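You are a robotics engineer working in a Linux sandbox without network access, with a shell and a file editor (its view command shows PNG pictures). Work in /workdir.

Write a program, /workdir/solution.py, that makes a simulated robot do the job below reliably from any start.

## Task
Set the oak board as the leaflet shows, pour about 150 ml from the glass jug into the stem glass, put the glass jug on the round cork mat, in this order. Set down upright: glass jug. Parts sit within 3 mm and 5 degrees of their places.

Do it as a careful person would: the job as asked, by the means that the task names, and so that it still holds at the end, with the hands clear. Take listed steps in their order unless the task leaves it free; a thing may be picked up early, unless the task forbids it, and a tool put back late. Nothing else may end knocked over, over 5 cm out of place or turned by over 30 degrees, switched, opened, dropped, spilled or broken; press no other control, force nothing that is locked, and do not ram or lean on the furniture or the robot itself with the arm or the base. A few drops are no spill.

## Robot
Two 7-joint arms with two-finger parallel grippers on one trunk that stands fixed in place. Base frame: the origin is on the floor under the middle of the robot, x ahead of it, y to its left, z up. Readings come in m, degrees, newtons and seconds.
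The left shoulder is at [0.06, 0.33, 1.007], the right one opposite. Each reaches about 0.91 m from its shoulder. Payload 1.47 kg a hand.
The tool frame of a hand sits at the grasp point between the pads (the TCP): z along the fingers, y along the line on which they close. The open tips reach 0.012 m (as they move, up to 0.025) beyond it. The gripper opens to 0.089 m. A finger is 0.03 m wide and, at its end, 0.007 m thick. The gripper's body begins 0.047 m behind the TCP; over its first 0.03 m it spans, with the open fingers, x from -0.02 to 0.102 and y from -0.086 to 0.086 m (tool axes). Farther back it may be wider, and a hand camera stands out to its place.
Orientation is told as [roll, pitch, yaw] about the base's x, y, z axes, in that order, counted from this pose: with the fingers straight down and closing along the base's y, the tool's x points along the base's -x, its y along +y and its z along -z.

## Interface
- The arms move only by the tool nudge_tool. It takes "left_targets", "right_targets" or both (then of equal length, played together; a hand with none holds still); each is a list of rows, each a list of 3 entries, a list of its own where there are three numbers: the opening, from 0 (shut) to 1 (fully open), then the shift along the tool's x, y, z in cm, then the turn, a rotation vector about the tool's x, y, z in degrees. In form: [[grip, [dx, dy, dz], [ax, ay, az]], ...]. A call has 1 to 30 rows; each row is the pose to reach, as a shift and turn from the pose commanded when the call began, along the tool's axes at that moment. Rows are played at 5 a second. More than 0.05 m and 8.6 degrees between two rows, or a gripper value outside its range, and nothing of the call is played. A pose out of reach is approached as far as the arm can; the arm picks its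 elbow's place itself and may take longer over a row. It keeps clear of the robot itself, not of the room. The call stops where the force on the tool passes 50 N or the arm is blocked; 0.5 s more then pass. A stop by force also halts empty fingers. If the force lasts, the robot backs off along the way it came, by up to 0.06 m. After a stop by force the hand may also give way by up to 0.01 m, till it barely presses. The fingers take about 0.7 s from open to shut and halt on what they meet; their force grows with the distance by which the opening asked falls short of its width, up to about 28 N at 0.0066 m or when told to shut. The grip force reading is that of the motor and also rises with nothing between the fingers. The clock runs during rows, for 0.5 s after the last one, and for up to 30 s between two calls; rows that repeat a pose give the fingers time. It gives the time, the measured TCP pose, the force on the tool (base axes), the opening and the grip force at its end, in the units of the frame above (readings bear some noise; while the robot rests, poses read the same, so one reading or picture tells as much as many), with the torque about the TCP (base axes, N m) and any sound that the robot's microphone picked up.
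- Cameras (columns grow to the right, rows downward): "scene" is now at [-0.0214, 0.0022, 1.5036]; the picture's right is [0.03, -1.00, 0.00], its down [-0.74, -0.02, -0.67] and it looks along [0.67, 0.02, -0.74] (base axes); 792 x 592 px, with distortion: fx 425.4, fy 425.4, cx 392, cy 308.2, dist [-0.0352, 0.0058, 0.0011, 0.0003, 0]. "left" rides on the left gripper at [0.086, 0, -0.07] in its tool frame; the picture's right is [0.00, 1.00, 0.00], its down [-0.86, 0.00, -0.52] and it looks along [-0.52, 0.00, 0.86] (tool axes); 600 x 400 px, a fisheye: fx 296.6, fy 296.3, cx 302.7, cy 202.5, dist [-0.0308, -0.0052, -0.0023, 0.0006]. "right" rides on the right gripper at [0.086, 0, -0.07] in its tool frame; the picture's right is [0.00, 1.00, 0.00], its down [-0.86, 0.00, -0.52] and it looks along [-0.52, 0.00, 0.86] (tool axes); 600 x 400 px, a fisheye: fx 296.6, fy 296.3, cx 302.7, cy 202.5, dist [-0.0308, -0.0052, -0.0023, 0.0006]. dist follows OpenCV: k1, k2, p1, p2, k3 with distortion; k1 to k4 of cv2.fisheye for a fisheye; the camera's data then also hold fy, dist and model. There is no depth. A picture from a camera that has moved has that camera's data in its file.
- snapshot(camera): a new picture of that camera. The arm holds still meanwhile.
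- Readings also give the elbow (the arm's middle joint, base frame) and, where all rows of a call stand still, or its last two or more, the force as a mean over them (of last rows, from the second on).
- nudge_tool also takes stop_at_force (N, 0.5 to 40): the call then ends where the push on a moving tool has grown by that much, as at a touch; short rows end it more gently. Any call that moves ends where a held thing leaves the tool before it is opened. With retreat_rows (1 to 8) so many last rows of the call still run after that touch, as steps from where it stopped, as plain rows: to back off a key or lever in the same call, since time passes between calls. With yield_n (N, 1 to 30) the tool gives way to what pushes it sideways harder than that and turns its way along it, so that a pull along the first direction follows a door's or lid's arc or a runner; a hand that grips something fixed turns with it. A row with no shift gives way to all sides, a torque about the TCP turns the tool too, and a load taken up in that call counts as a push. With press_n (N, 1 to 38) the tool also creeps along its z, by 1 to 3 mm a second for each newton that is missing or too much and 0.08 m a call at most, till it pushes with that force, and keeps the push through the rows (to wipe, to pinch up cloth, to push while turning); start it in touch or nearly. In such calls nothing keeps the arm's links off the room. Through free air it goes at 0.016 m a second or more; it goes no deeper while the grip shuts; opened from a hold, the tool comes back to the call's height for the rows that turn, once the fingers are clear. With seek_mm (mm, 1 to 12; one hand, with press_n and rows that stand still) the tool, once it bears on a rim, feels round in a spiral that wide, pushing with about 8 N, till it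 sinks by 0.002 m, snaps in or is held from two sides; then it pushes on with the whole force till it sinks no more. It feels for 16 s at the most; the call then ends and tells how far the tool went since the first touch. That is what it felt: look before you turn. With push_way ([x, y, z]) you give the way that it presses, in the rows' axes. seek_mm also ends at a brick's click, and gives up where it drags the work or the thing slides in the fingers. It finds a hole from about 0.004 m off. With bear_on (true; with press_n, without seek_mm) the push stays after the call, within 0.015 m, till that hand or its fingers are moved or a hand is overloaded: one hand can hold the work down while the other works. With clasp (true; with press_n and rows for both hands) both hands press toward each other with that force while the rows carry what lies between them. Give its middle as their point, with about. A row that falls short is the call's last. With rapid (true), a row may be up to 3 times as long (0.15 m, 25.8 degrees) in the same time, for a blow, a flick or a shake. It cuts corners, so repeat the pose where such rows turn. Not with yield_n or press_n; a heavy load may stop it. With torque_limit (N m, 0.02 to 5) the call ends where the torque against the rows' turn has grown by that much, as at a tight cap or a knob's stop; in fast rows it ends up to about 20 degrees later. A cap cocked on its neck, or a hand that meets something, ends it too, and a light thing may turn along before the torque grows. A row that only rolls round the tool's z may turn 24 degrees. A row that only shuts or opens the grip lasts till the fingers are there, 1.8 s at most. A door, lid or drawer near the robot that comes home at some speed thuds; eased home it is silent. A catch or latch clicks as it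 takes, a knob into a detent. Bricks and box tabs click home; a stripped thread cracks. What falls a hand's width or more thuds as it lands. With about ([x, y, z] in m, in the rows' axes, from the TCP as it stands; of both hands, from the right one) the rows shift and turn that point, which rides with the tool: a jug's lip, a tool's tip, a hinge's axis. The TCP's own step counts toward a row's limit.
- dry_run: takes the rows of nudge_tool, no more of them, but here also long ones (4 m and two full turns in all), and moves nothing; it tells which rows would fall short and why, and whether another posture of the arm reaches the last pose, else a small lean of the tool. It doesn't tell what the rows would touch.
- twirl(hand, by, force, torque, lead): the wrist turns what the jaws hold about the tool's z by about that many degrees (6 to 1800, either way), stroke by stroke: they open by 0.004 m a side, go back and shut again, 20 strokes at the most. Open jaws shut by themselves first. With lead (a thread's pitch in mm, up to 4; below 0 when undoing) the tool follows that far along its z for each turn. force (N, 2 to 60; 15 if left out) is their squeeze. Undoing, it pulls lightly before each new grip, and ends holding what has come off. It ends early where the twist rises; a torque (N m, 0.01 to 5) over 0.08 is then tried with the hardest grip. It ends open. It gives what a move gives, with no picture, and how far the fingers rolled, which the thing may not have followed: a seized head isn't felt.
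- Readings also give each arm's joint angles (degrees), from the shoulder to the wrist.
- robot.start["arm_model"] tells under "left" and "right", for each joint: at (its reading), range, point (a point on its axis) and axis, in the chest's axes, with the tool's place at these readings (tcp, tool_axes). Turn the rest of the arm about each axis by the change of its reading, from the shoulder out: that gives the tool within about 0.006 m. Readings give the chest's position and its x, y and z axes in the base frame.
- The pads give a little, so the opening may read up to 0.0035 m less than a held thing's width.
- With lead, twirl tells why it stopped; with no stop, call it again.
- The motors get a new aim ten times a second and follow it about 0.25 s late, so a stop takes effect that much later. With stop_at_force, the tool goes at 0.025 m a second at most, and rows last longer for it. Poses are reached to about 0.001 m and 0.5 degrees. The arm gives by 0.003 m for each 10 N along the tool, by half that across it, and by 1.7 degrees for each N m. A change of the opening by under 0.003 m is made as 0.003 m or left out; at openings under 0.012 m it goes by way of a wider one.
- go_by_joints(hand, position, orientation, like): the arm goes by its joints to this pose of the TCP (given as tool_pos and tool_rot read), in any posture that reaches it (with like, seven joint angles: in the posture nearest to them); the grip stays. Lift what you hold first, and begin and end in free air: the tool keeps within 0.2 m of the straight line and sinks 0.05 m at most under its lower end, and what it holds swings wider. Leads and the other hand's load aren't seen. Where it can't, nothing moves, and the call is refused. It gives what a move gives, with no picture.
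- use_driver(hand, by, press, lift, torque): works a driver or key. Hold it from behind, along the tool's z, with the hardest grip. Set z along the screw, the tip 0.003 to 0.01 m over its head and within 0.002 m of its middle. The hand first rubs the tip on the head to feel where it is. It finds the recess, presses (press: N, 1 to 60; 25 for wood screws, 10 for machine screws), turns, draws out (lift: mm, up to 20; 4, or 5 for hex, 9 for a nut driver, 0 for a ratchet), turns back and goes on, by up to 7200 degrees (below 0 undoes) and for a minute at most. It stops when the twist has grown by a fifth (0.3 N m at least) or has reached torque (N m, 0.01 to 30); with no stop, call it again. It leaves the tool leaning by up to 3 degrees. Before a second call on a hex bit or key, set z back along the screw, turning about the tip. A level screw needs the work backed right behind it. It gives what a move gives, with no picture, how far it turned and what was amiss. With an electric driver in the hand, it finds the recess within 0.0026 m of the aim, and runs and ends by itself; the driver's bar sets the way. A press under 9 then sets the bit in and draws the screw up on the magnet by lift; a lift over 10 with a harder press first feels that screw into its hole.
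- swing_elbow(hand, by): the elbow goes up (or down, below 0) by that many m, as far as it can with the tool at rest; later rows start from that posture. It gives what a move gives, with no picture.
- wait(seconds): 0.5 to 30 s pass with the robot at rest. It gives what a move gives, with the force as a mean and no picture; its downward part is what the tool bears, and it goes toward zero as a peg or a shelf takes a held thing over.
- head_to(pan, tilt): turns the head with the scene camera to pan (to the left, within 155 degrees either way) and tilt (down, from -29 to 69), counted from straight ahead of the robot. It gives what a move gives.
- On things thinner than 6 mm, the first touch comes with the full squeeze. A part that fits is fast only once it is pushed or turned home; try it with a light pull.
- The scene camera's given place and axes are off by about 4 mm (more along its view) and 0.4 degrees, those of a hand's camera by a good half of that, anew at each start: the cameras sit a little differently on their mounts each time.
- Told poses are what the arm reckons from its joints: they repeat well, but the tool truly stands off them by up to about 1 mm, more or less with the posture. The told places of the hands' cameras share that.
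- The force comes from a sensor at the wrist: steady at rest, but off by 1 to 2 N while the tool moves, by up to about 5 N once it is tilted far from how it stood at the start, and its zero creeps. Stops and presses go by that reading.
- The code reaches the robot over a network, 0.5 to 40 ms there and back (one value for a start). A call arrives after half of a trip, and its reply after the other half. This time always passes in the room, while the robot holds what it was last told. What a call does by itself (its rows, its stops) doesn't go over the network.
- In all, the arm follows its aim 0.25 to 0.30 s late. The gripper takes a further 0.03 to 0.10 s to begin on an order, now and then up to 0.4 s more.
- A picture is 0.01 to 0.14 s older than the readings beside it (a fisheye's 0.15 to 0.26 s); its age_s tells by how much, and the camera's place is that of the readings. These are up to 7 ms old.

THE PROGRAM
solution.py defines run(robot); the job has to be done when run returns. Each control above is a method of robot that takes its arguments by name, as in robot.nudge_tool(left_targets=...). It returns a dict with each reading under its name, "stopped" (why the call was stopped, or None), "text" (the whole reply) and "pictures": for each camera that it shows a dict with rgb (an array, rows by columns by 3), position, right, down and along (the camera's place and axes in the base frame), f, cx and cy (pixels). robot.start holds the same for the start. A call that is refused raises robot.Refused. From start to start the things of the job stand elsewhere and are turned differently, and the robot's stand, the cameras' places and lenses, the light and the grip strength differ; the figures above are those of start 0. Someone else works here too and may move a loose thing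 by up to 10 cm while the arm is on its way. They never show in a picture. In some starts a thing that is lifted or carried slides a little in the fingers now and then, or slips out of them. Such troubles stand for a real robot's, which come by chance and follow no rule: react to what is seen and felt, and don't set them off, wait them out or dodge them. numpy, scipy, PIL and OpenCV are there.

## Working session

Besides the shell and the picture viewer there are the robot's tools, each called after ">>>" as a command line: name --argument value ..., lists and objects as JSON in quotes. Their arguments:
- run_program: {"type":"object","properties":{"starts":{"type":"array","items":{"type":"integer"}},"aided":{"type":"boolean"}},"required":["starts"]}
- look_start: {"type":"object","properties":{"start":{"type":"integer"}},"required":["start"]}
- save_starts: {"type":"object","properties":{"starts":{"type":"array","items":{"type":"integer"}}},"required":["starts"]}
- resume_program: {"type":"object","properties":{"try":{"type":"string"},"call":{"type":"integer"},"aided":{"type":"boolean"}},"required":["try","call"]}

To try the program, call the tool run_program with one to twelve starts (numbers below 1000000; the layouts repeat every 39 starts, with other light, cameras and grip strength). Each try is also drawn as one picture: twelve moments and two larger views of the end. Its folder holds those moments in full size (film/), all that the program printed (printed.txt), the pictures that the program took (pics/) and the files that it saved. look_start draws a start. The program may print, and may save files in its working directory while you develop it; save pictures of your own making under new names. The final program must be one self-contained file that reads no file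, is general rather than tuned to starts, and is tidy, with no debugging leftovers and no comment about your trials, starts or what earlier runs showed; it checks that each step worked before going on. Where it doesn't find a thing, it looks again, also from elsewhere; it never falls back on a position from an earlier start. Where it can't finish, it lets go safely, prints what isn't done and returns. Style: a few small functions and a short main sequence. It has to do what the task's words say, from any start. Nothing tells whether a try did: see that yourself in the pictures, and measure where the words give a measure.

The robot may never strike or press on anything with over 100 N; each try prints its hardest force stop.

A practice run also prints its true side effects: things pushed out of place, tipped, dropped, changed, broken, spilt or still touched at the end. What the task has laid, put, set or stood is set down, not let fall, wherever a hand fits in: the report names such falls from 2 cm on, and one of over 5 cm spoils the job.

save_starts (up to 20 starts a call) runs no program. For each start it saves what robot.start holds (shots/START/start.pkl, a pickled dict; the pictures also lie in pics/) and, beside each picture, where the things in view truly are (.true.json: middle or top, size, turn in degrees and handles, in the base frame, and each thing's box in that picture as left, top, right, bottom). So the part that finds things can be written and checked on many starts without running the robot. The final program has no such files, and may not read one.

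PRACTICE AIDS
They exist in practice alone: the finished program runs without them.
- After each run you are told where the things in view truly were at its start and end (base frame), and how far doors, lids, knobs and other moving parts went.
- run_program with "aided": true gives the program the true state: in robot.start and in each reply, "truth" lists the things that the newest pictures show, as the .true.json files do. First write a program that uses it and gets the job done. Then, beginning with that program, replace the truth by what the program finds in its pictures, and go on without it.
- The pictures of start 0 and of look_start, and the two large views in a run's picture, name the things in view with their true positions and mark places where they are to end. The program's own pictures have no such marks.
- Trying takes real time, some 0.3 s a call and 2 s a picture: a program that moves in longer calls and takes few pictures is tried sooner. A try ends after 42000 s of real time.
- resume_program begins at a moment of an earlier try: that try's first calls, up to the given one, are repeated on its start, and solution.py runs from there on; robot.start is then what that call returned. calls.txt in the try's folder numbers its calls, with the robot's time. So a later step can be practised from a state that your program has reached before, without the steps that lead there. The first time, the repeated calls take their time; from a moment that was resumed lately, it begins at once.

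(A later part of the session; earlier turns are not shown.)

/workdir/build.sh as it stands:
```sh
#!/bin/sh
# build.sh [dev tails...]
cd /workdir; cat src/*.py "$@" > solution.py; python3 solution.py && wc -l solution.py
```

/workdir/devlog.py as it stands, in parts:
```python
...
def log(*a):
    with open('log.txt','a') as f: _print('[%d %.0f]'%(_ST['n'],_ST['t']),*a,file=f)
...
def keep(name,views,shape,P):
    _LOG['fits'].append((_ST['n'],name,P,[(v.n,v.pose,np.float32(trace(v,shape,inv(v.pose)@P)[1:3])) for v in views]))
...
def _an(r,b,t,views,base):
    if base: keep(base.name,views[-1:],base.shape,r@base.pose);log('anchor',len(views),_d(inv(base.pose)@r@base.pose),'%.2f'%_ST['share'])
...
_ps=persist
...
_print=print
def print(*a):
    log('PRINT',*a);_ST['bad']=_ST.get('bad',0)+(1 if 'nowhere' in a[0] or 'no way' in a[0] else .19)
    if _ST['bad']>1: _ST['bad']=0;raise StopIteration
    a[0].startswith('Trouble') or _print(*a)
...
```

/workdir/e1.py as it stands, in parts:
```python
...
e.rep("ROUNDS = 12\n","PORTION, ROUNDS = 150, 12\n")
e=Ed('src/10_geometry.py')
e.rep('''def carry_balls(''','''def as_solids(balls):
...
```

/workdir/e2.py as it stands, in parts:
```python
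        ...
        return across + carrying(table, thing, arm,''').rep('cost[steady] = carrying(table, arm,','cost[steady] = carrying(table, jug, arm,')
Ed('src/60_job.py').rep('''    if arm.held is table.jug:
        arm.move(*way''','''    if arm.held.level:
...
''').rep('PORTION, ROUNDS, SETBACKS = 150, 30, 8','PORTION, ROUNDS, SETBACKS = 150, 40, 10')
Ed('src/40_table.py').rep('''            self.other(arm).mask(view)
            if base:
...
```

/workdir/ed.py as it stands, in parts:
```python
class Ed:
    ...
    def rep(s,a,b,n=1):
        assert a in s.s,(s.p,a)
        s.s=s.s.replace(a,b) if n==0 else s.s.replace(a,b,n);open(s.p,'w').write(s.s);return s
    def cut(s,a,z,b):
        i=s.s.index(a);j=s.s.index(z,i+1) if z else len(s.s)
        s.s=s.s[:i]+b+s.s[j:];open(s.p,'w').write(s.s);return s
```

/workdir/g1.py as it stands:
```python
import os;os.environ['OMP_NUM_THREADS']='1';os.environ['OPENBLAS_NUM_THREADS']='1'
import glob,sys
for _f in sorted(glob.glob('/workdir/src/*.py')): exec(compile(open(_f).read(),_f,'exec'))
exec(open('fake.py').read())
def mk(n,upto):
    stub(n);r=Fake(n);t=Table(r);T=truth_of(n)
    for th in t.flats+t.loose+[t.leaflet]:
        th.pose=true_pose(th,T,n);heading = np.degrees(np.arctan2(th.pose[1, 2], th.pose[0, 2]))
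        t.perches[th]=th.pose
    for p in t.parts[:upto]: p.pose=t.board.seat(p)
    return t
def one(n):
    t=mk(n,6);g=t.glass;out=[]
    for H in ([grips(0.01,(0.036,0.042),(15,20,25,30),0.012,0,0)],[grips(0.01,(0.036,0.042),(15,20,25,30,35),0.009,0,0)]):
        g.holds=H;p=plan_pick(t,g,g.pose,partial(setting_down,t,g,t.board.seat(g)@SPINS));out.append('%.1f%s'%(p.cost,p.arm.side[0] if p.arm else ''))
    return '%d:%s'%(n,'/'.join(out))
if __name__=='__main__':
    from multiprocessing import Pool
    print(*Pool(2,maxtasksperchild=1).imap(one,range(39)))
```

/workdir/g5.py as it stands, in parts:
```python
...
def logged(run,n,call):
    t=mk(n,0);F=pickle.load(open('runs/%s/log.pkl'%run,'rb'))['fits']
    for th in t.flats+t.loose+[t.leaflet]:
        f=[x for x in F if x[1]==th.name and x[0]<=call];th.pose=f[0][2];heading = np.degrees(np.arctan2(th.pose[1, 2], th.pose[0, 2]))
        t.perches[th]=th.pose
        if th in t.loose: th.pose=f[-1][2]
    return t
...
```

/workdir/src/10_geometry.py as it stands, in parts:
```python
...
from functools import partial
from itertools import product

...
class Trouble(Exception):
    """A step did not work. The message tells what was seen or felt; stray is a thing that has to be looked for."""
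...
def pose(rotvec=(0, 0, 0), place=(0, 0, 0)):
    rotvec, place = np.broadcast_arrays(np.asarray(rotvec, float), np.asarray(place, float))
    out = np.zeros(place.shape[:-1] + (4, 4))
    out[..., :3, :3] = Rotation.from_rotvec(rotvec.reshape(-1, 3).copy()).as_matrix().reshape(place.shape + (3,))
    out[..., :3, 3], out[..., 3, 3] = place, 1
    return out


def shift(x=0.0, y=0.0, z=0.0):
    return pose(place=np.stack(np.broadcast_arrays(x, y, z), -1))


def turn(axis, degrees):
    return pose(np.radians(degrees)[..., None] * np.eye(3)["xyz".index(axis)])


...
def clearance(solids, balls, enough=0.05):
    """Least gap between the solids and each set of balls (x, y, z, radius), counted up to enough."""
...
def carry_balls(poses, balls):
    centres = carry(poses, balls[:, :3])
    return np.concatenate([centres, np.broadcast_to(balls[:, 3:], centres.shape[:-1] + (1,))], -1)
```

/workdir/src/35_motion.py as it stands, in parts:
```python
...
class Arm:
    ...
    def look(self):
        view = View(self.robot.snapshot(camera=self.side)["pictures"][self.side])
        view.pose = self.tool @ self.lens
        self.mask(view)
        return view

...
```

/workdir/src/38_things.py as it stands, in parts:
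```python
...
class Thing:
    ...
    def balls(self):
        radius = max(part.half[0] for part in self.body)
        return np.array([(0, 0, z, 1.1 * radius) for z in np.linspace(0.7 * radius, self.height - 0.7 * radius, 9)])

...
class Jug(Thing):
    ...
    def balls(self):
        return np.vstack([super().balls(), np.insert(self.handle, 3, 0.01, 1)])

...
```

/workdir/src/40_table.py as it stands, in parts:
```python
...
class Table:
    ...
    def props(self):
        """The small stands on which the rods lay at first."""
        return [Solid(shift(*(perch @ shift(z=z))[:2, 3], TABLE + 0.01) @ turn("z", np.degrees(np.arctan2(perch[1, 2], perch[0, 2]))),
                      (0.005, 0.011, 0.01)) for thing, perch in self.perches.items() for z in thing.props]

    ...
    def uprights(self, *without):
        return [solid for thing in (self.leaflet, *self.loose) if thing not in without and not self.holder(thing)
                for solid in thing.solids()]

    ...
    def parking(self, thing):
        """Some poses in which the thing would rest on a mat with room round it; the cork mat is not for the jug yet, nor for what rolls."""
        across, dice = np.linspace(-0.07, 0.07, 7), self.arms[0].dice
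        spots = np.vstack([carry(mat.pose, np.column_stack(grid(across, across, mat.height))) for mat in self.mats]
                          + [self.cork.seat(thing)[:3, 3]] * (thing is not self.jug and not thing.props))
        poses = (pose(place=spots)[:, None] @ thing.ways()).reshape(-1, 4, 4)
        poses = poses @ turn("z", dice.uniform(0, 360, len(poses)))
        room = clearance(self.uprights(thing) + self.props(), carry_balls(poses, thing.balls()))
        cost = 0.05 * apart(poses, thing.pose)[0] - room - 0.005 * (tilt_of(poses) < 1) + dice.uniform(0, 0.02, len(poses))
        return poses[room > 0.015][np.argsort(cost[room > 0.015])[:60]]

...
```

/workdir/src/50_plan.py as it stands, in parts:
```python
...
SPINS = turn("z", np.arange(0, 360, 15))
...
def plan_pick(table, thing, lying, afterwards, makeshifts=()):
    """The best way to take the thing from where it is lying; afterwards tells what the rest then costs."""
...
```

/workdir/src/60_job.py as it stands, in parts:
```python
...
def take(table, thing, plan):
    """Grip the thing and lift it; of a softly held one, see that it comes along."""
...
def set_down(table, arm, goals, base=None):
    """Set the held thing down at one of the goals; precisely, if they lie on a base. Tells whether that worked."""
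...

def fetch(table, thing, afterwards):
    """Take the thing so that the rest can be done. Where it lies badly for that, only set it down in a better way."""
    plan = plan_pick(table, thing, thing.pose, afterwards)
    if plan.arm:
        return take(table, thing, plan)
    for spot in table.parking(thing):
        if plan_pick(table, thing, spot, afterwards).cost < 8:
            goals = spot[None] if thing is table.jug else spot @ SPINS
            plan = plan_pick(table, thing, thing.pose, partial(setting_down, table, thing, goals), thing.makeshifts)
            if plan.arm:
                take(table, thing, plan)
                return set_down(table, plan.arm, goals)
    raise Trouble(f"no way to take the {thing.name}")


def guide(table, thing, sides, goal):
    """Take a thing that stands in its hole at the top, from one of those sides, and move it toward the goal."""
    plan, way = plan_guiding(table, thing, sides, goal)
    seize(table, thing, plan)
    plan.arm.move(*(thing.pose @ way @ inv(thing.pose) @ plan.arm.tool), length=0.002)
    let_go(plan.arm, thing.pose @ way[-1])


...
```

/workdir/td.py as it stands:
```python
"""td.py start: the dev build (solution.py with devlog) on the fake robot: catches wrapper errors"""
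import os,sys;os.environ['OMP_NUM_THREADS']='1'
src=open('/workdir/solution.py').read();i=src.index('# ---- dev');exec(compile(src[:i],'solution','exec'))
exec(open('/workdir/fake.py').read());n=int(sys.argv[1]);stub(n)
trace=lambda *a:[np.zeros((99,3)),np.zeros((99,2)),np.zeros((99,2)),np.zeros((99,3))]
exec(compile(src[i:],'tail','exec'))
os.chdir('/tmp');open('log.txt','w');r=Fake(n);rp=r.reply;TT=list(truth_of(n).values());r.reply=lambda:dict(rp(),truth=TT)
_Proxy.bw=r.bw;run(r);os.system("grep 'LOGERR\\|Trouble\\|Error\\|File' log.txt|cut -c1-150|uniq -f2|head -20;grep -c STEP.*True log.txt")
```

```bash
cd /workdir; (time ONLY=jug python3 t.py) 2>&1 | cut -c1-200
```

```text
0 [199s 28p cpu 32] jug(22):l3.3* jug:l5.2 
1 [203s 28p cpu 23] jug(7):l2.7* jug:l4.1 
2 [207s 28p cpu 18] jug(6):l2.9* jug:l3.9 
3 [192s 28p cpu 19] jug(6):l2.7* jug:l3.2 
4 [205s 28p cpu 18] jug(4):l2.7* jug:l3.5 
5 [195s 28p cpu 22] jug(7):l1.3 jug:l5.2 
6 [204s 28p cpu 23] jug(9):l2.2 jug:l3.4 
7 [209s 28p cpu 23] jug(12):l2.9* jug:l3.4 
8 [205s 28p cpu 29] jug(16):l3.3* jug:l4.8 
9 [200s 28p cpu 18] jug(5):l3.1* jug:l3.6 
10 [134s 21p cpu 12] jug:l3.2 
11 [207s 28p cpu 22] jug(9):l2.7* jug:l3.5 
12 [203s 28p cpu 18] jug(4):l2.7* jug:l3.4 
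13 [206s 28p cpu 19] jug(5):l2.9* jug:l4.8 
14 [200s 28p cpu 17] jug(3):l1.4 jug:l5.9 
15 [198s 28p cpu 18] jug(3):l1.6 jug:l5.0 
16 [128s 21p cpu 11] jug:l3.2 
17 [197s 28p cpu 30] jug(19):l3.6* jug:l4.4 
18 [192s 28p cpu 23] jug(12):l2.8* jug:l3.3 
19 [203s 28p cpu 17] jug(3):l2.8* jug:l4.0 
20 [192s 28p cpu 16] jug(4):l2.8* jug:l3.4 
21 [203s 28p cpu 23] jug(10):l2.7* jug:l3.8 
22 [205s 28p cpu 16] jug(4):l3.3* jug:l3.5 
23 [201s 28p cpu 22] jug(6):l2.7* jug:l3.3 
24 [198s 28p cpu 34] jug(23):l2.7* jug:l3.5 
25 [197s 28p cpu 31] jug(19):l2.8* jug:l3.3 
26 [131s 21p cpu 10] jug:l3.4 
27 [191s 28p cpu 18] jug(7):l3.0* jug:l3.9 
28 [192s 28p cpu 21] jug(7):l2.7* jug:l5.4 
29 [198s 28p cpu 18] jug(4):l1.4 jug:l5.1 
30 [202s 28p cpu 19] jug(6):l2.7* jug:l3.7 
31 [203s 28p cpu 20] jug(5):l1.7 jug:l3.3 
32 [207s 28p cpu 38] jug(18):l1.6 jug:r4.1 
33 [195s 28p cpu 27] jug(10):l1.5 jug:l3.8 
34 [201s 28p cpu 19] jug(4):l1.5 jug:l4.2 
35 [200s 28p cpu 20] jug(6):l3.0* jug:l3.6 
36 [203s 28p cpu 18] jug(3):l2.8* jug:l4.1 
37 [134s 21p cpu 12] jug:l4.9 
38 [196s 28p cpu 20] jug(7):l3.4 jug:l3.2 

real	6m56.606s
user	13m22.514s
sys	0m8.824s
```

```bash
cd /workdir && cat devlog.py; cat ed.py; cat sm.sh tr.sh fl.py
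```

```text
# ---- dev logging tail
import pickle as _pk, time as _tm, traceback as _tb
np.set_printoptions(precision=2,suppress=True,linewidth=200)
_LOG=dict(views=[],fits=[]);_ST=dict(n=0,t=0)
_T0=_tm.time()
def log(*a):
    with open('log.txt','a') as f: _print('[%d %.0f]'%(_ST['n'],_ST['t']),*a,file=f)
class _Proxy:
    def __init__(s,r): s._r=r;s.start=r.start;s.Refused=r.Refused
    def __getattr__(s,n):
        f=getattr(s._r,n)
        def g(**k):
            _ST['n']+=1
            if _tm.time()-_T0>8500: raise RuntimeError('real time is up')
            try: r=f(**k)
            except s.Refused as e: _ST['n']-=1;log('REFUSED',n,e);raise
            _ST['k']=_ST.get('k',-1)+(n=='snapshot')
            _ST['t']=r.get('time',_ST['t']);_ST['last']=r
            if 'truth' in r and n=='snapshot': _ST['truth']=r['truth'];_moved(r)
            if n!='snapshot':
                rest=[l for l in r['text'].split('\n') if l.split(':')[0] not in r]
                if r.get('stopped') or 'sound' in r['text'] or 'reach' in r['text']: log(' ',n,{a:b for a,b in k.items() if 'targets' not in a and n=='nudge_tool'},r.get('stopped'),'|',' '.join(rest)[:150],r.get('sound',''))
            return r
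        return g
_vi=View.__init__
def _vinit(s,p): _vi(s,p);s.n=_ST['n'];s.k=_ST.get('k',-1);s.truth=_ST.get('truth');_LOG['views'].append(None);s.slot=len(_LOG['views'])-1;_LIVE.add(s)
import weakref as _wr
_LIVE=_wr.WeakSet()
def _vdel(s):
    if s.slot is not None: _LOG['views'][s.slot]=(s.n,s.k,s.pose,np.packbits(s.free>.5),s.truth)
View.__del__=_vdel
View.__init__=_vinit
def keep(name,views,shape,P):
    _LOG['fits'].append((_ST['n'],name,P,[(v.n,v.pose,np.float32(trace(v,shape,inv(v.pose)@P)[1:3])) for v in views]))
def tilt(P): return np.degrees(np.arccos(np.clip(P[2,2],-1,1)))
_KEY={'glass':'stem glass','goji dish':'goji','board':'oak','left mat':'grey','right mat':'grey','red straw':'red paper','green straw':'green paper'}
def terr(t,P):
    x=[x for x in _ST.get('truth',[]) if _KEY.get(t.name,t.name.split()[0]) in x['name']];m=t.middle(P)
    if not x: return 'at %s tilt %.1f'%(np.round(m*1000,1),tilt(P))
    x=min(x,key=lambda x:norm(m-x.get('centre',x.get('top'))))
    return 'err %s tilt %.1f/%.0f'%(np.round(1000*(m-x.get('centre',x.get('top'))),1),tilt(P),x.get('tilt',0))
def _wrap(name):
    f=getattr(Table,name)
    def g(s,thing,views,*a,**k):
        t0=_tm.process_time();ok=f(s,thing,views,*a,**k)
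        if thing.pose is None: log(name,thing.name,'NOT FOUND');return ok
        keep(thing.name,views,thing.shape,thing.pose)
        log(name,thing.name,bool(ok),'score %.2f share %.2f'%(thing.score(views,thing.pose),Thing.fit(thing,views,thing.pose,(1.2,))[1]),terr(thing,thing.pose),'%.1fs'%(_tm.process_time()-t0));return ok
    setattr(Table,name,g)
_wrap('find');_wrap('follow')
_WAS={}
def _moved(r):
    for x in r['truth']:
        if 'grey' in x['name'] or 'top' in x: continue
        c=np.array(x.get('centre',x.get('top')));w=_WAS.get(x['name']);_WAS[x['name']]=c,_ST['n']
        if w and norm(c-w[0])>.003 and _ST.get('busy','?') not in x['name']: log('MOVED',x['name'],1000*(c-w[0]),'since',w[1],'tilt',x.get('tilt'))
_pp=plan_pick
def plan_pick(table,thing,*a):
    t0=_tm.process_time();p=_pp(table,thing,*a)
    if p.arm and a[0] is thing.pose: log('plan',thing.name,'cost %.2f'%p.cost,p.arm.side,p.width,'pitch %.0f'%np.degrees(np.arcsin(np.clip(-p.grasp[2,2],-1,1))),'camup %.1f'%p.grasp[2,0],'z %.3f'%p.grasp[2,3],np.round(np.degrees(p.posture)),'%.1fs'%(_tm.process_time()-t0))
    return p
def _after(cls,name,fn,pre=lambda *a,**k:None):
    f=getattr(cls,name)
    def g(*a,**k):
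        b=pre(*a,**k);r=f(*a,**k)
        try: fn(r,b,*a,**k)
        except Exception as e: log('LOGERR',name,repr(e))
        return r
    setattr(cls,name,g)
_al=align
def align(*a,**k):
    r=_al(*a,**k);_ST['share']=r[1];return r
def _d(T): return '%s %s'%(np.round(1000*T[:3,3],1),np.round(np.degrees(rotvec_of(T)),1))
_lr=Table.look_round
def _lr2(*a,**k): _ST['views']=v=_lr(*a,**k);return v
Table.look_round=_lr2
def _held(a):
    x=[x for x in _ST.get('truth',[]) if _KEY.get(a.held.name,a.held.name.split()[0]) in x['name']]
    return (1000*carry(inv(a.tool),np.array([x[0]['centre']]))[0],x[0]['tilt']) if x else (np.full(3,np.nan),np.nan)
_bf=Thing.best_fit
def _bf2(t,V,*a): r=_bf(t,V,*a);_ST['bf']=V,*r;return r
Thing.best_fit=_bf2
def _wa(r,B,w,slack=0):
    a=w.arm;V,P,sh=_ST['bf'];keep('watch '+a.held.name,V,a.held.shape,P);c,_=_held(a);_LOG.setdefault('watch',[]).append((_ST['n'],a.held.name,a.tool,B,P,[(v.n,v.pose,np.packbits(v.free>.5),v.hole) for v in V],slack,c-_ST['c0']))
    d=carry(inv(a.tool),V[1].pose[None,:3,3])[0]
    log('watch','ADOPT' if r and slack else '' if w.shown else 'UNSEEN',np.round(1000*(P-B)[:3,3],1),'%.1fdeg'%np.degrees(norm((P-B)[:3,2])),'sh %.2f'%sh,terr(a.held,P),*(['SLID',np.round(c-_ST['c0'])] if norm(c-_ST['c0'])>2.5 else []),'side %.1f %.2f'%(abs(unit(d)[1]),norm(d)) if slack else '')
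_after(Watch,'has_slid',_wa,lambda w,*a:w.arm.tool@w.arm.hold)
_dip=dip
def dip(a,w,m):
    H=a.hold;r=_dip(a,w,m);log('DIP',r,np.round(1000*(a.foot()-m),1),'slide %.1f'%(1000*(inv(H)@a.hold)[2,3]));return r
_lg=let_go
def let_go(a,w):
    if 'paper' not in _ST.get('busy',''): return _lg(a,w)
    out=[]
    def see(): a.look();out.extend([x['tilt'] for x in _ST.get('truth',[]) if _ST['busy'] in x['name']])
    def pl(*x,**k): r=Arm.play(a,*x,**k);see();return r
    see();a.play=pl
    try: _lg(a,w)
    finally: del a.play;log('letgo tilts',out)
def _an(r,b,t,views,base):
    if base: keep(base.name,views[-1:],base.shape,r@base.pose);log('anchor',len(views),_d(inv(base.pose)@r@base.pose),'%.2f'%_ST['share'])
_after(Table,'anchor',_an)
_after(Table,'offset',lambda r,b,t,v,base,lo,sp:lo<1 and (norm((inv(base.pose)@r[0]@base.pose)[:3,3])>.0012 or not r[1]) and log('offset',_d(inv(base.pose)@r[0]@base.pose),'%.2f'%_ST['share']))
def _dc(v):
    w=View.__new__(View);w.__dict__.update(v.__dict__);w.slot=None;return w
copy=_dc
_SQ=[]
def _sq(r,b,a):
    if 'close_on' in (sys._getframe(2).f_code.co_name,sys._getframe(3).f_code.co_name):
        _SQ.append(a.squeeze)
        if len(_SQ)==3: log('squeeze asked %.1f got %.1f F'%(1000*a.opening,1000*a.width),*_SQ);_SQ.clear()
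_after(Arm,'wait',_sq)
import sys
_pt=plan_guiding
def plan_guiding(t,s,a,g): r=_pt(t,s,a,g);log('GUIDE %.1f'%apart(s.pose,g)[1],'cost %.1f'%r[0].cost,r[0].arm.side);return r
_ps=persist
def persist(t,step):
    _ST['bad']=0
    try: r=_ps(t,step)
    except StopIteration: r=False
    nm=getattr(step,'func',step).__name__+' '+' '.join(x.name for x in getattr(step,'args',())[1:2])
    log('STEP',nm,r)
    if not r: print('FAILED',nm);_ps(t,partial(clear_hands,t))
    return r or not ('glass' in nm or 'pour' in nm)
_eh=enter_hole
def enter_hole(*a):
    r=_eh(*a);log('ENTER',r);return r
def _se(r,b,f,t):
    if sys._getframe(2).f_code.co_name!='put': return
    apart(f.seat(t),t.pose)[0]<.03 and log('SEATS' if r else 'not seated',t.name,*([_d(inv(f.seat(t))@t.pose),terr(t,f.seat(t))] if apart(f.seat(t),t.pose)[0]<.03 else []))
    if r: _ST['busy']='?'
_after(Flat,'seats',_se)
def _co(r,b,a,t,w,g): _ST['busy']=_KEY.get(t.name,t.name.split()[0]);keep('ref '+t.name,[a.look()],t.shape,a.tool@a.hold);_ST['c0']=_held(a)[0];log('closed %.1f F %.1f'%(1000*a.width,a.squeeze))
_after(Arm,'close_on',_co)
_after(Arm,'steer',lambda r,b,a,foot,*_,**k:sys._getframe(2).f_code.co_name!='dip' and log('steer off',np.round(1000*((a.tool@a.hold)[:3,3]-foot),1),_ST['last'].get(a.side+'_mean force')))
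_after(Glass,'filling',lambda r,b,g,v:log('filling %.0f'%r,[x['tilt'] for x in _ST.get('truth',[]) if 'jug' in x['name']],'%.1f'%_ST['t'],_ST['last'].get('left_force')))
_print=print
def print(*a):
    log('PRINT',*a);_ST['bad']=_ST.get('bad',0)+(1 if 'nowhere' in a[0] or 'no way' in a[0] else .19)
    if _ST['bad']>1: _ST['bad']=0;raise StopIteration
    a[0].startswith('Trouble') or _print(*a)
_run=run
def run(robot):
    try: _run(_Proxy(robot))
    except Exception as e: log(_tb.format_exc());_print('CRASH',repr(e))
    finally:
        for v in list(_LIVE): _vdel(v)
        _pk.dump(_LOG,open('log.pkl','wb'))
class Ed:
    def __init__(s,p): s.p=p;s.s=open(p).read()
    def rep(s,a,b,n=1):
        assert a in s.s,(s.p,a)
        s.s=s.s.replace(a,b) if n==0 else s.s.replace(a,b,n);open(s.p,'w').write(s.s);return s
    def cut(s,a,z,b):
        i=s.s.index(a);j=s.s.index(z,i+1) if z else len(s.s)
        s.s=s.s[:i]+b+s.s[j:];open(s.p,'w').write(s.s);return s
#!/bin/sh
# sm.sh RUN : dips per part, straw tilts after release, last filling
for d in /workdir/runs/$1*; do echo "${d##*start}: $(awk '/\] plan /{n=substr($4,1,3);if(n==p)printf("+");p=n} /DIP/{d++} /ENTER/{printf("%s%d%s ",n,d,($4=="True"?"":"F"));d=0} /ADOPT/{printf("A ")} /GUIDE/{printf("g")} /letgo/{x=$NF;gsub(/\]/,"",x);x+=0;if(x>90)x=180-x;printf("(%s)",x)} /\] filling/{f=$4} END{printf(" pour %s ",f)}' $d/log.txt | cut -c1-${W:-200})"; done
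#!/bin/sh
for d in /workdir/runs/$1*; do echo "== ${d##*start}: $(grep "STEP\|Trouble" $d/log.txt | sed 's/^\[\([0-9]*\) [0-9]*\]/\1/;s/PRINT Trouble: the //;s/PRINT Trouble: //;s/is no longer where it was/gone/;s/was not seen in its place/notseen/;s/is nowhere to be seen/nowhere/' | grep -v "STEP.*True" | awk '{k=$0;sub(/^[0-9]* /,"",k); if(k==p){n++}else{if(n>1)printf("x%d",n);printf("; %s",substr($0,1,60));n=1;p=k}} END{if(n>1)printf("x%d",n)}')"; done
from lib import *
for d in sorted(glob.glob('runs/%s*'%sys.argv[1])):
    R=Run(d[5:]);F=[(int(l[1:].split()[0]),l.split()[3]) for l in open(R.dir+'/log.txt') if '] filling' in l]
    if not F: continue
    g=Glass('g');g.pose=[f for f in R.fits if f[1]=='glass' and f[0]<=F[0][0]][-1][2]
    print(d[-3:],' '.join('%.0f'%g.filling(R.view(n)) for n,_ in F[:1]+F[-36:]).replace(' 0',''))
```

```bash
cd /workdir && cp -r src src_bak7 && python3 - <<'E'
from ed import Ed
Ed('src/10_geometry.py').rep("from itertools import product","from itertools import chain, product")
Ed('src/60_job.py').cut("def fetch(","def guide(",'''def fetch(table, thing, afterwards):
    """Take the thing so that the rest can be done. Where it lies badly for that, only set it down in a better way,
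    or at least near the robot, where it is easier to turn."""
    plan = plan_pick(table, thing, thing.pose, afterwards)
    if plan.arm:
        return take(table, thing, plan)
    spots = table.parking(thing)
    better = (spot for spot in spots if plan_pick(table, thing, spot, afterwards).cost < 8)
    for spot in chain(better, sorted(spots, key=lambda spot: spot[0, 3])):
        goals = spot[None] if thing is table.jug else spot @ SPINS
        plan = plan_pick(table, thing, thing.pose, partial(setting_down, table, thing, goals), thing.makeshifts)
        if plan.arm:
            take(table, thing, plan)
            return set_down(table, plan.arm, goals)
    raise Trouble(f"no way to take the {thing.name}")


''')
Ed('src/40_table.py').rep('''poses @ turn("z", dice.uniform(0, 360, len(poses)))''','''poses @ turn("z", dice.uniform(0, 360 * (thing is self.jug), len(poses)))''')
E
grep -n "chain(" src/*.py | head; cat g5.py; (time python3 t.py 0 32) 2>&1 | cut -c1-300
```

```text
src/60_job.py:152:    for spot in chain(better, sorted(spots, key=lambda spot: spot[0, 3])):
from g1 import *
import pickle
def logged(run,n,call):
    t=mk(n,0);F=pickle.load(open('runs/%s/log.pkl'%run,'rb'))['fits']
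    for th in t.flats+t.loose+[t.leaflet]:
        f=[x for x in F if x[1]==th.name and x[0]<=call];th.pose=f[0][2];heading = np.degrees(np.arctan2(th.pose[1, 2], th.pose[0, 2]))
        t.perches[th]=th.pose
        if th in t.loose: th.pose=f[-1][2]
    return t
if __name__=='__main__':
  for run,n,c in (('044_start216',21,576),('043_start177',21,420),('044_start198',3,468)):
    t=logged(run,n,c);s=t.scoop;print(run,s.pose[:3,3].round(4),tilt_of(s.pose).round(1),t.mats[1].pose[2,3].round(4),[np.round(1000*carry(inv(s.pose),p.pose[None,:3,3])[0]) for p in t.props[:2]])
    for a in t.arms:
        for h in s.holds:
            G=grasps_of(s,s.pose,h);c1,_=appraise(t,a,s,h.width,way_in(s.pose@G));ok=np.isfinite(c1)
            print(a.side[0],ok.sum(),ok.any() and setting_down(t,s,t.board.seat(s)@SPINS,a,h.width,G[ok])[0].min().round(1),end=' | ')
    print()
0 [1226s 181p cpu 288] ses:r1.2 hem:r1.3 chi:r1.2 goj:r1.4 str:r4.0 sco:r1.6 gla:l1.6 red:l3.5 gre:l1.8 jug(74):l1.5 jug(64):r2.1 jug(63):r2.2 jug(12):r1.4 jug:l5.2 
32 [1044s 167p cpu 91] ses:r1.2 hem:r1.2 chi:r1.2 goj:r1.7 str:r3.8 sco:r1.4 gla(5):l1.3 gla:l6.5 red:l2.6 gre:l2.9 jug(19):l1.6 jug:r4.1 

real	4m48.508s
user	6m15.334s
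sys	0m2.937s
```

```bash
cd /workdir && cat > g9.py <<'E'
from g5 import *
t=logged('046_start273',0,1181);j=t.jug
j.pose=pose(place=j.pose[:3,3])@turn('z',-185)
print('jug',j.pose[:2,3].round(2),'glass',t.glass.pose[:2,3].round(2),'cork',t.cork.pose[:2,3].round(2),[m.pose[:2,3].round(2) for m in t.mats],'leaflet',t.leaflet.pose[:2,3].round(2))
for m in t.mats:
  for dx,dy in ((-.06,-.06),(-.06,.06),(.06,-.06),(.06,.06),(0,0)):
    p=m.pose@shift(dx,dy,.008)
    if clearance(t.uprights(j)+t.props(),carry_balls(p,j.balls()[:9]))<.015: continue
    row=[]
    for a in range(-180,180,30):
        s=pose(place=p[:3,3])@turn('z',a)
        c=plan_pick(t,j,s,partial(pouring,t)).cost;d=plan_pick(t,j,j.pose,partial(setting_down,t,j,s[None])).cost
        row.append('%3s/%-3s'%('-' if c>50 else '%.0f'%c,'-' if d>50 else '%.0f'%d))
    print(p[:2,3].round(2),' '.join(row),flush=True)
E
time python3 g9.py
```

```text
jug [0.78 0.38] glass [0.74 0.21] cork [0.53 0.05] [array([0.73, 0.44]), array([ 0.67, -0.25])] leaflet [0.85 0.06]
[0.67 0.39]   -/1     -/2     -/3     -/4     -/4     -/4     4/-     4/-     -/3     -/3     -/2     -/1  
[0.79 0.38]   -/1     -/1     -/3     -/4     -/-     -/-     -/-     5/-     -/-     -/3     -/3     -/2  
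[0.73 0.44]   -/1     -/1     -/3     -/4     -/4     5/-     -/-     4/-     -/-     -/3     -/3     -/2  
[ 0.73 -0.2 ]   -/1     -/-     -/-     -/-     -/-     -/-     -/-     -/-     -/-     -/6     -/1     -/1  
[ 0.6  -0.31]   -/2     -/-     -/-     4/-     -/-     -/-     -/-     -/-     -/4     -/2     -/1     -/1  
[ 0.72 -0.32]   -/-     -/-     -/-     -/-     -/-     -/-     -/-     -/-     -/-     -/-     -/-     -/-  
[ 0.67 -0.25]   -/2     -/-     -/-     -/-     -/-     -/-     5/-     -/-     -/-     -/2     -/1     -/1  
real	2m19.974s
user	2m19.770s
sys	0m0.112s
```

```bash
cd /workdir && python3 - <<'E'
from ed import Ed
Ed('src/60_job.py').rep("chain(better, sorted(spots, key=lambda spot: spot[0, 3]))","chain(better, spots)").rep('''only set it down in a better way,
    or at least near the robot, where it is easier to turn."""''','''only set it down in a better way,
    or, where one move won't do for that, at least in another."""''')
E
(time python3 t.py 0 34 10 5) 2>&1 | cut -c1-300
```

```text
0 [1060s 167p cpu 144] ses:r1.2 hem:r1.3 chi:r1.2 goj:r1.4 str:r4.0 sco:r1.6 gla:l1.6 red:l3.5 gre:l1.8 jug(71):l1.6 jug(4):l2.7* jug:l5.0 
34 [1026s 167p cpu 75] ses:r1.2 hem:r1.2 chi:r1.2 goj:r1.2 str:r3.9 sco:r1.5 gla(3):l1.3 gla:l4.2 red:l4.0 gre:l1.9 jug(6):l1.7 jug:l3.5 
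10 [897s 153p cpu 64] ses:r1.2 hem:r1.3 chi:r1.2 goj:r1.2 str:r3.8 sco:r1.5 gla:l3.2 red:l3.4 gre:l1.7 jug:l3.2 
5 [971s 160p cpu 71] ses:r1.2 hem:r1.2 chi:r1.2 goj:r1.3 str:l3.9 sco:r1.5 gla:l1.3 red:l3.0 gre:l1.6 jug(5):l1.4 jug:l3.3 

real	3m30.683s
user	5m47.624s
sys	0m4.428s
```

```bash
cd /workdir && cp devlog.py devlog2.py && python3 - <<'E'
from ed import Ed
e=Ed('devlog2.py')
e.cut("_lg=let_go\n","def _an(","")
e.rep("keep('ref '+t.name,[a.look()],t.shape,a.tool@a.hold);","")
e.cut("    _ST['bad']=0\n    try: r=_ps","    nm=","    r=_ps(t,step)\n")
e.cut("    if not r: print('FAILED'","_eh=enter_hole","    return r\n")
e.cut("def print(*a):","_run=run","def print(*a): log('PRINT',*a);_print(*a)\n")
e.rep(">8500",">11000")
E
./build.sh devlog2.py && sed -i 's/r.reply=lambda:dict(rp(),truth=TT)/r.reply=(lambda:dict(rp(),truth=TT)) if len(sys.argv)>2 else rp/' td.py && time python3 td.py 10 | tail -5
```

```text
1761 solution.py
14
156 ml are in the glass.
Done.
real	1m5.107s
user	1m3.650s
sys	0m1.394s
```

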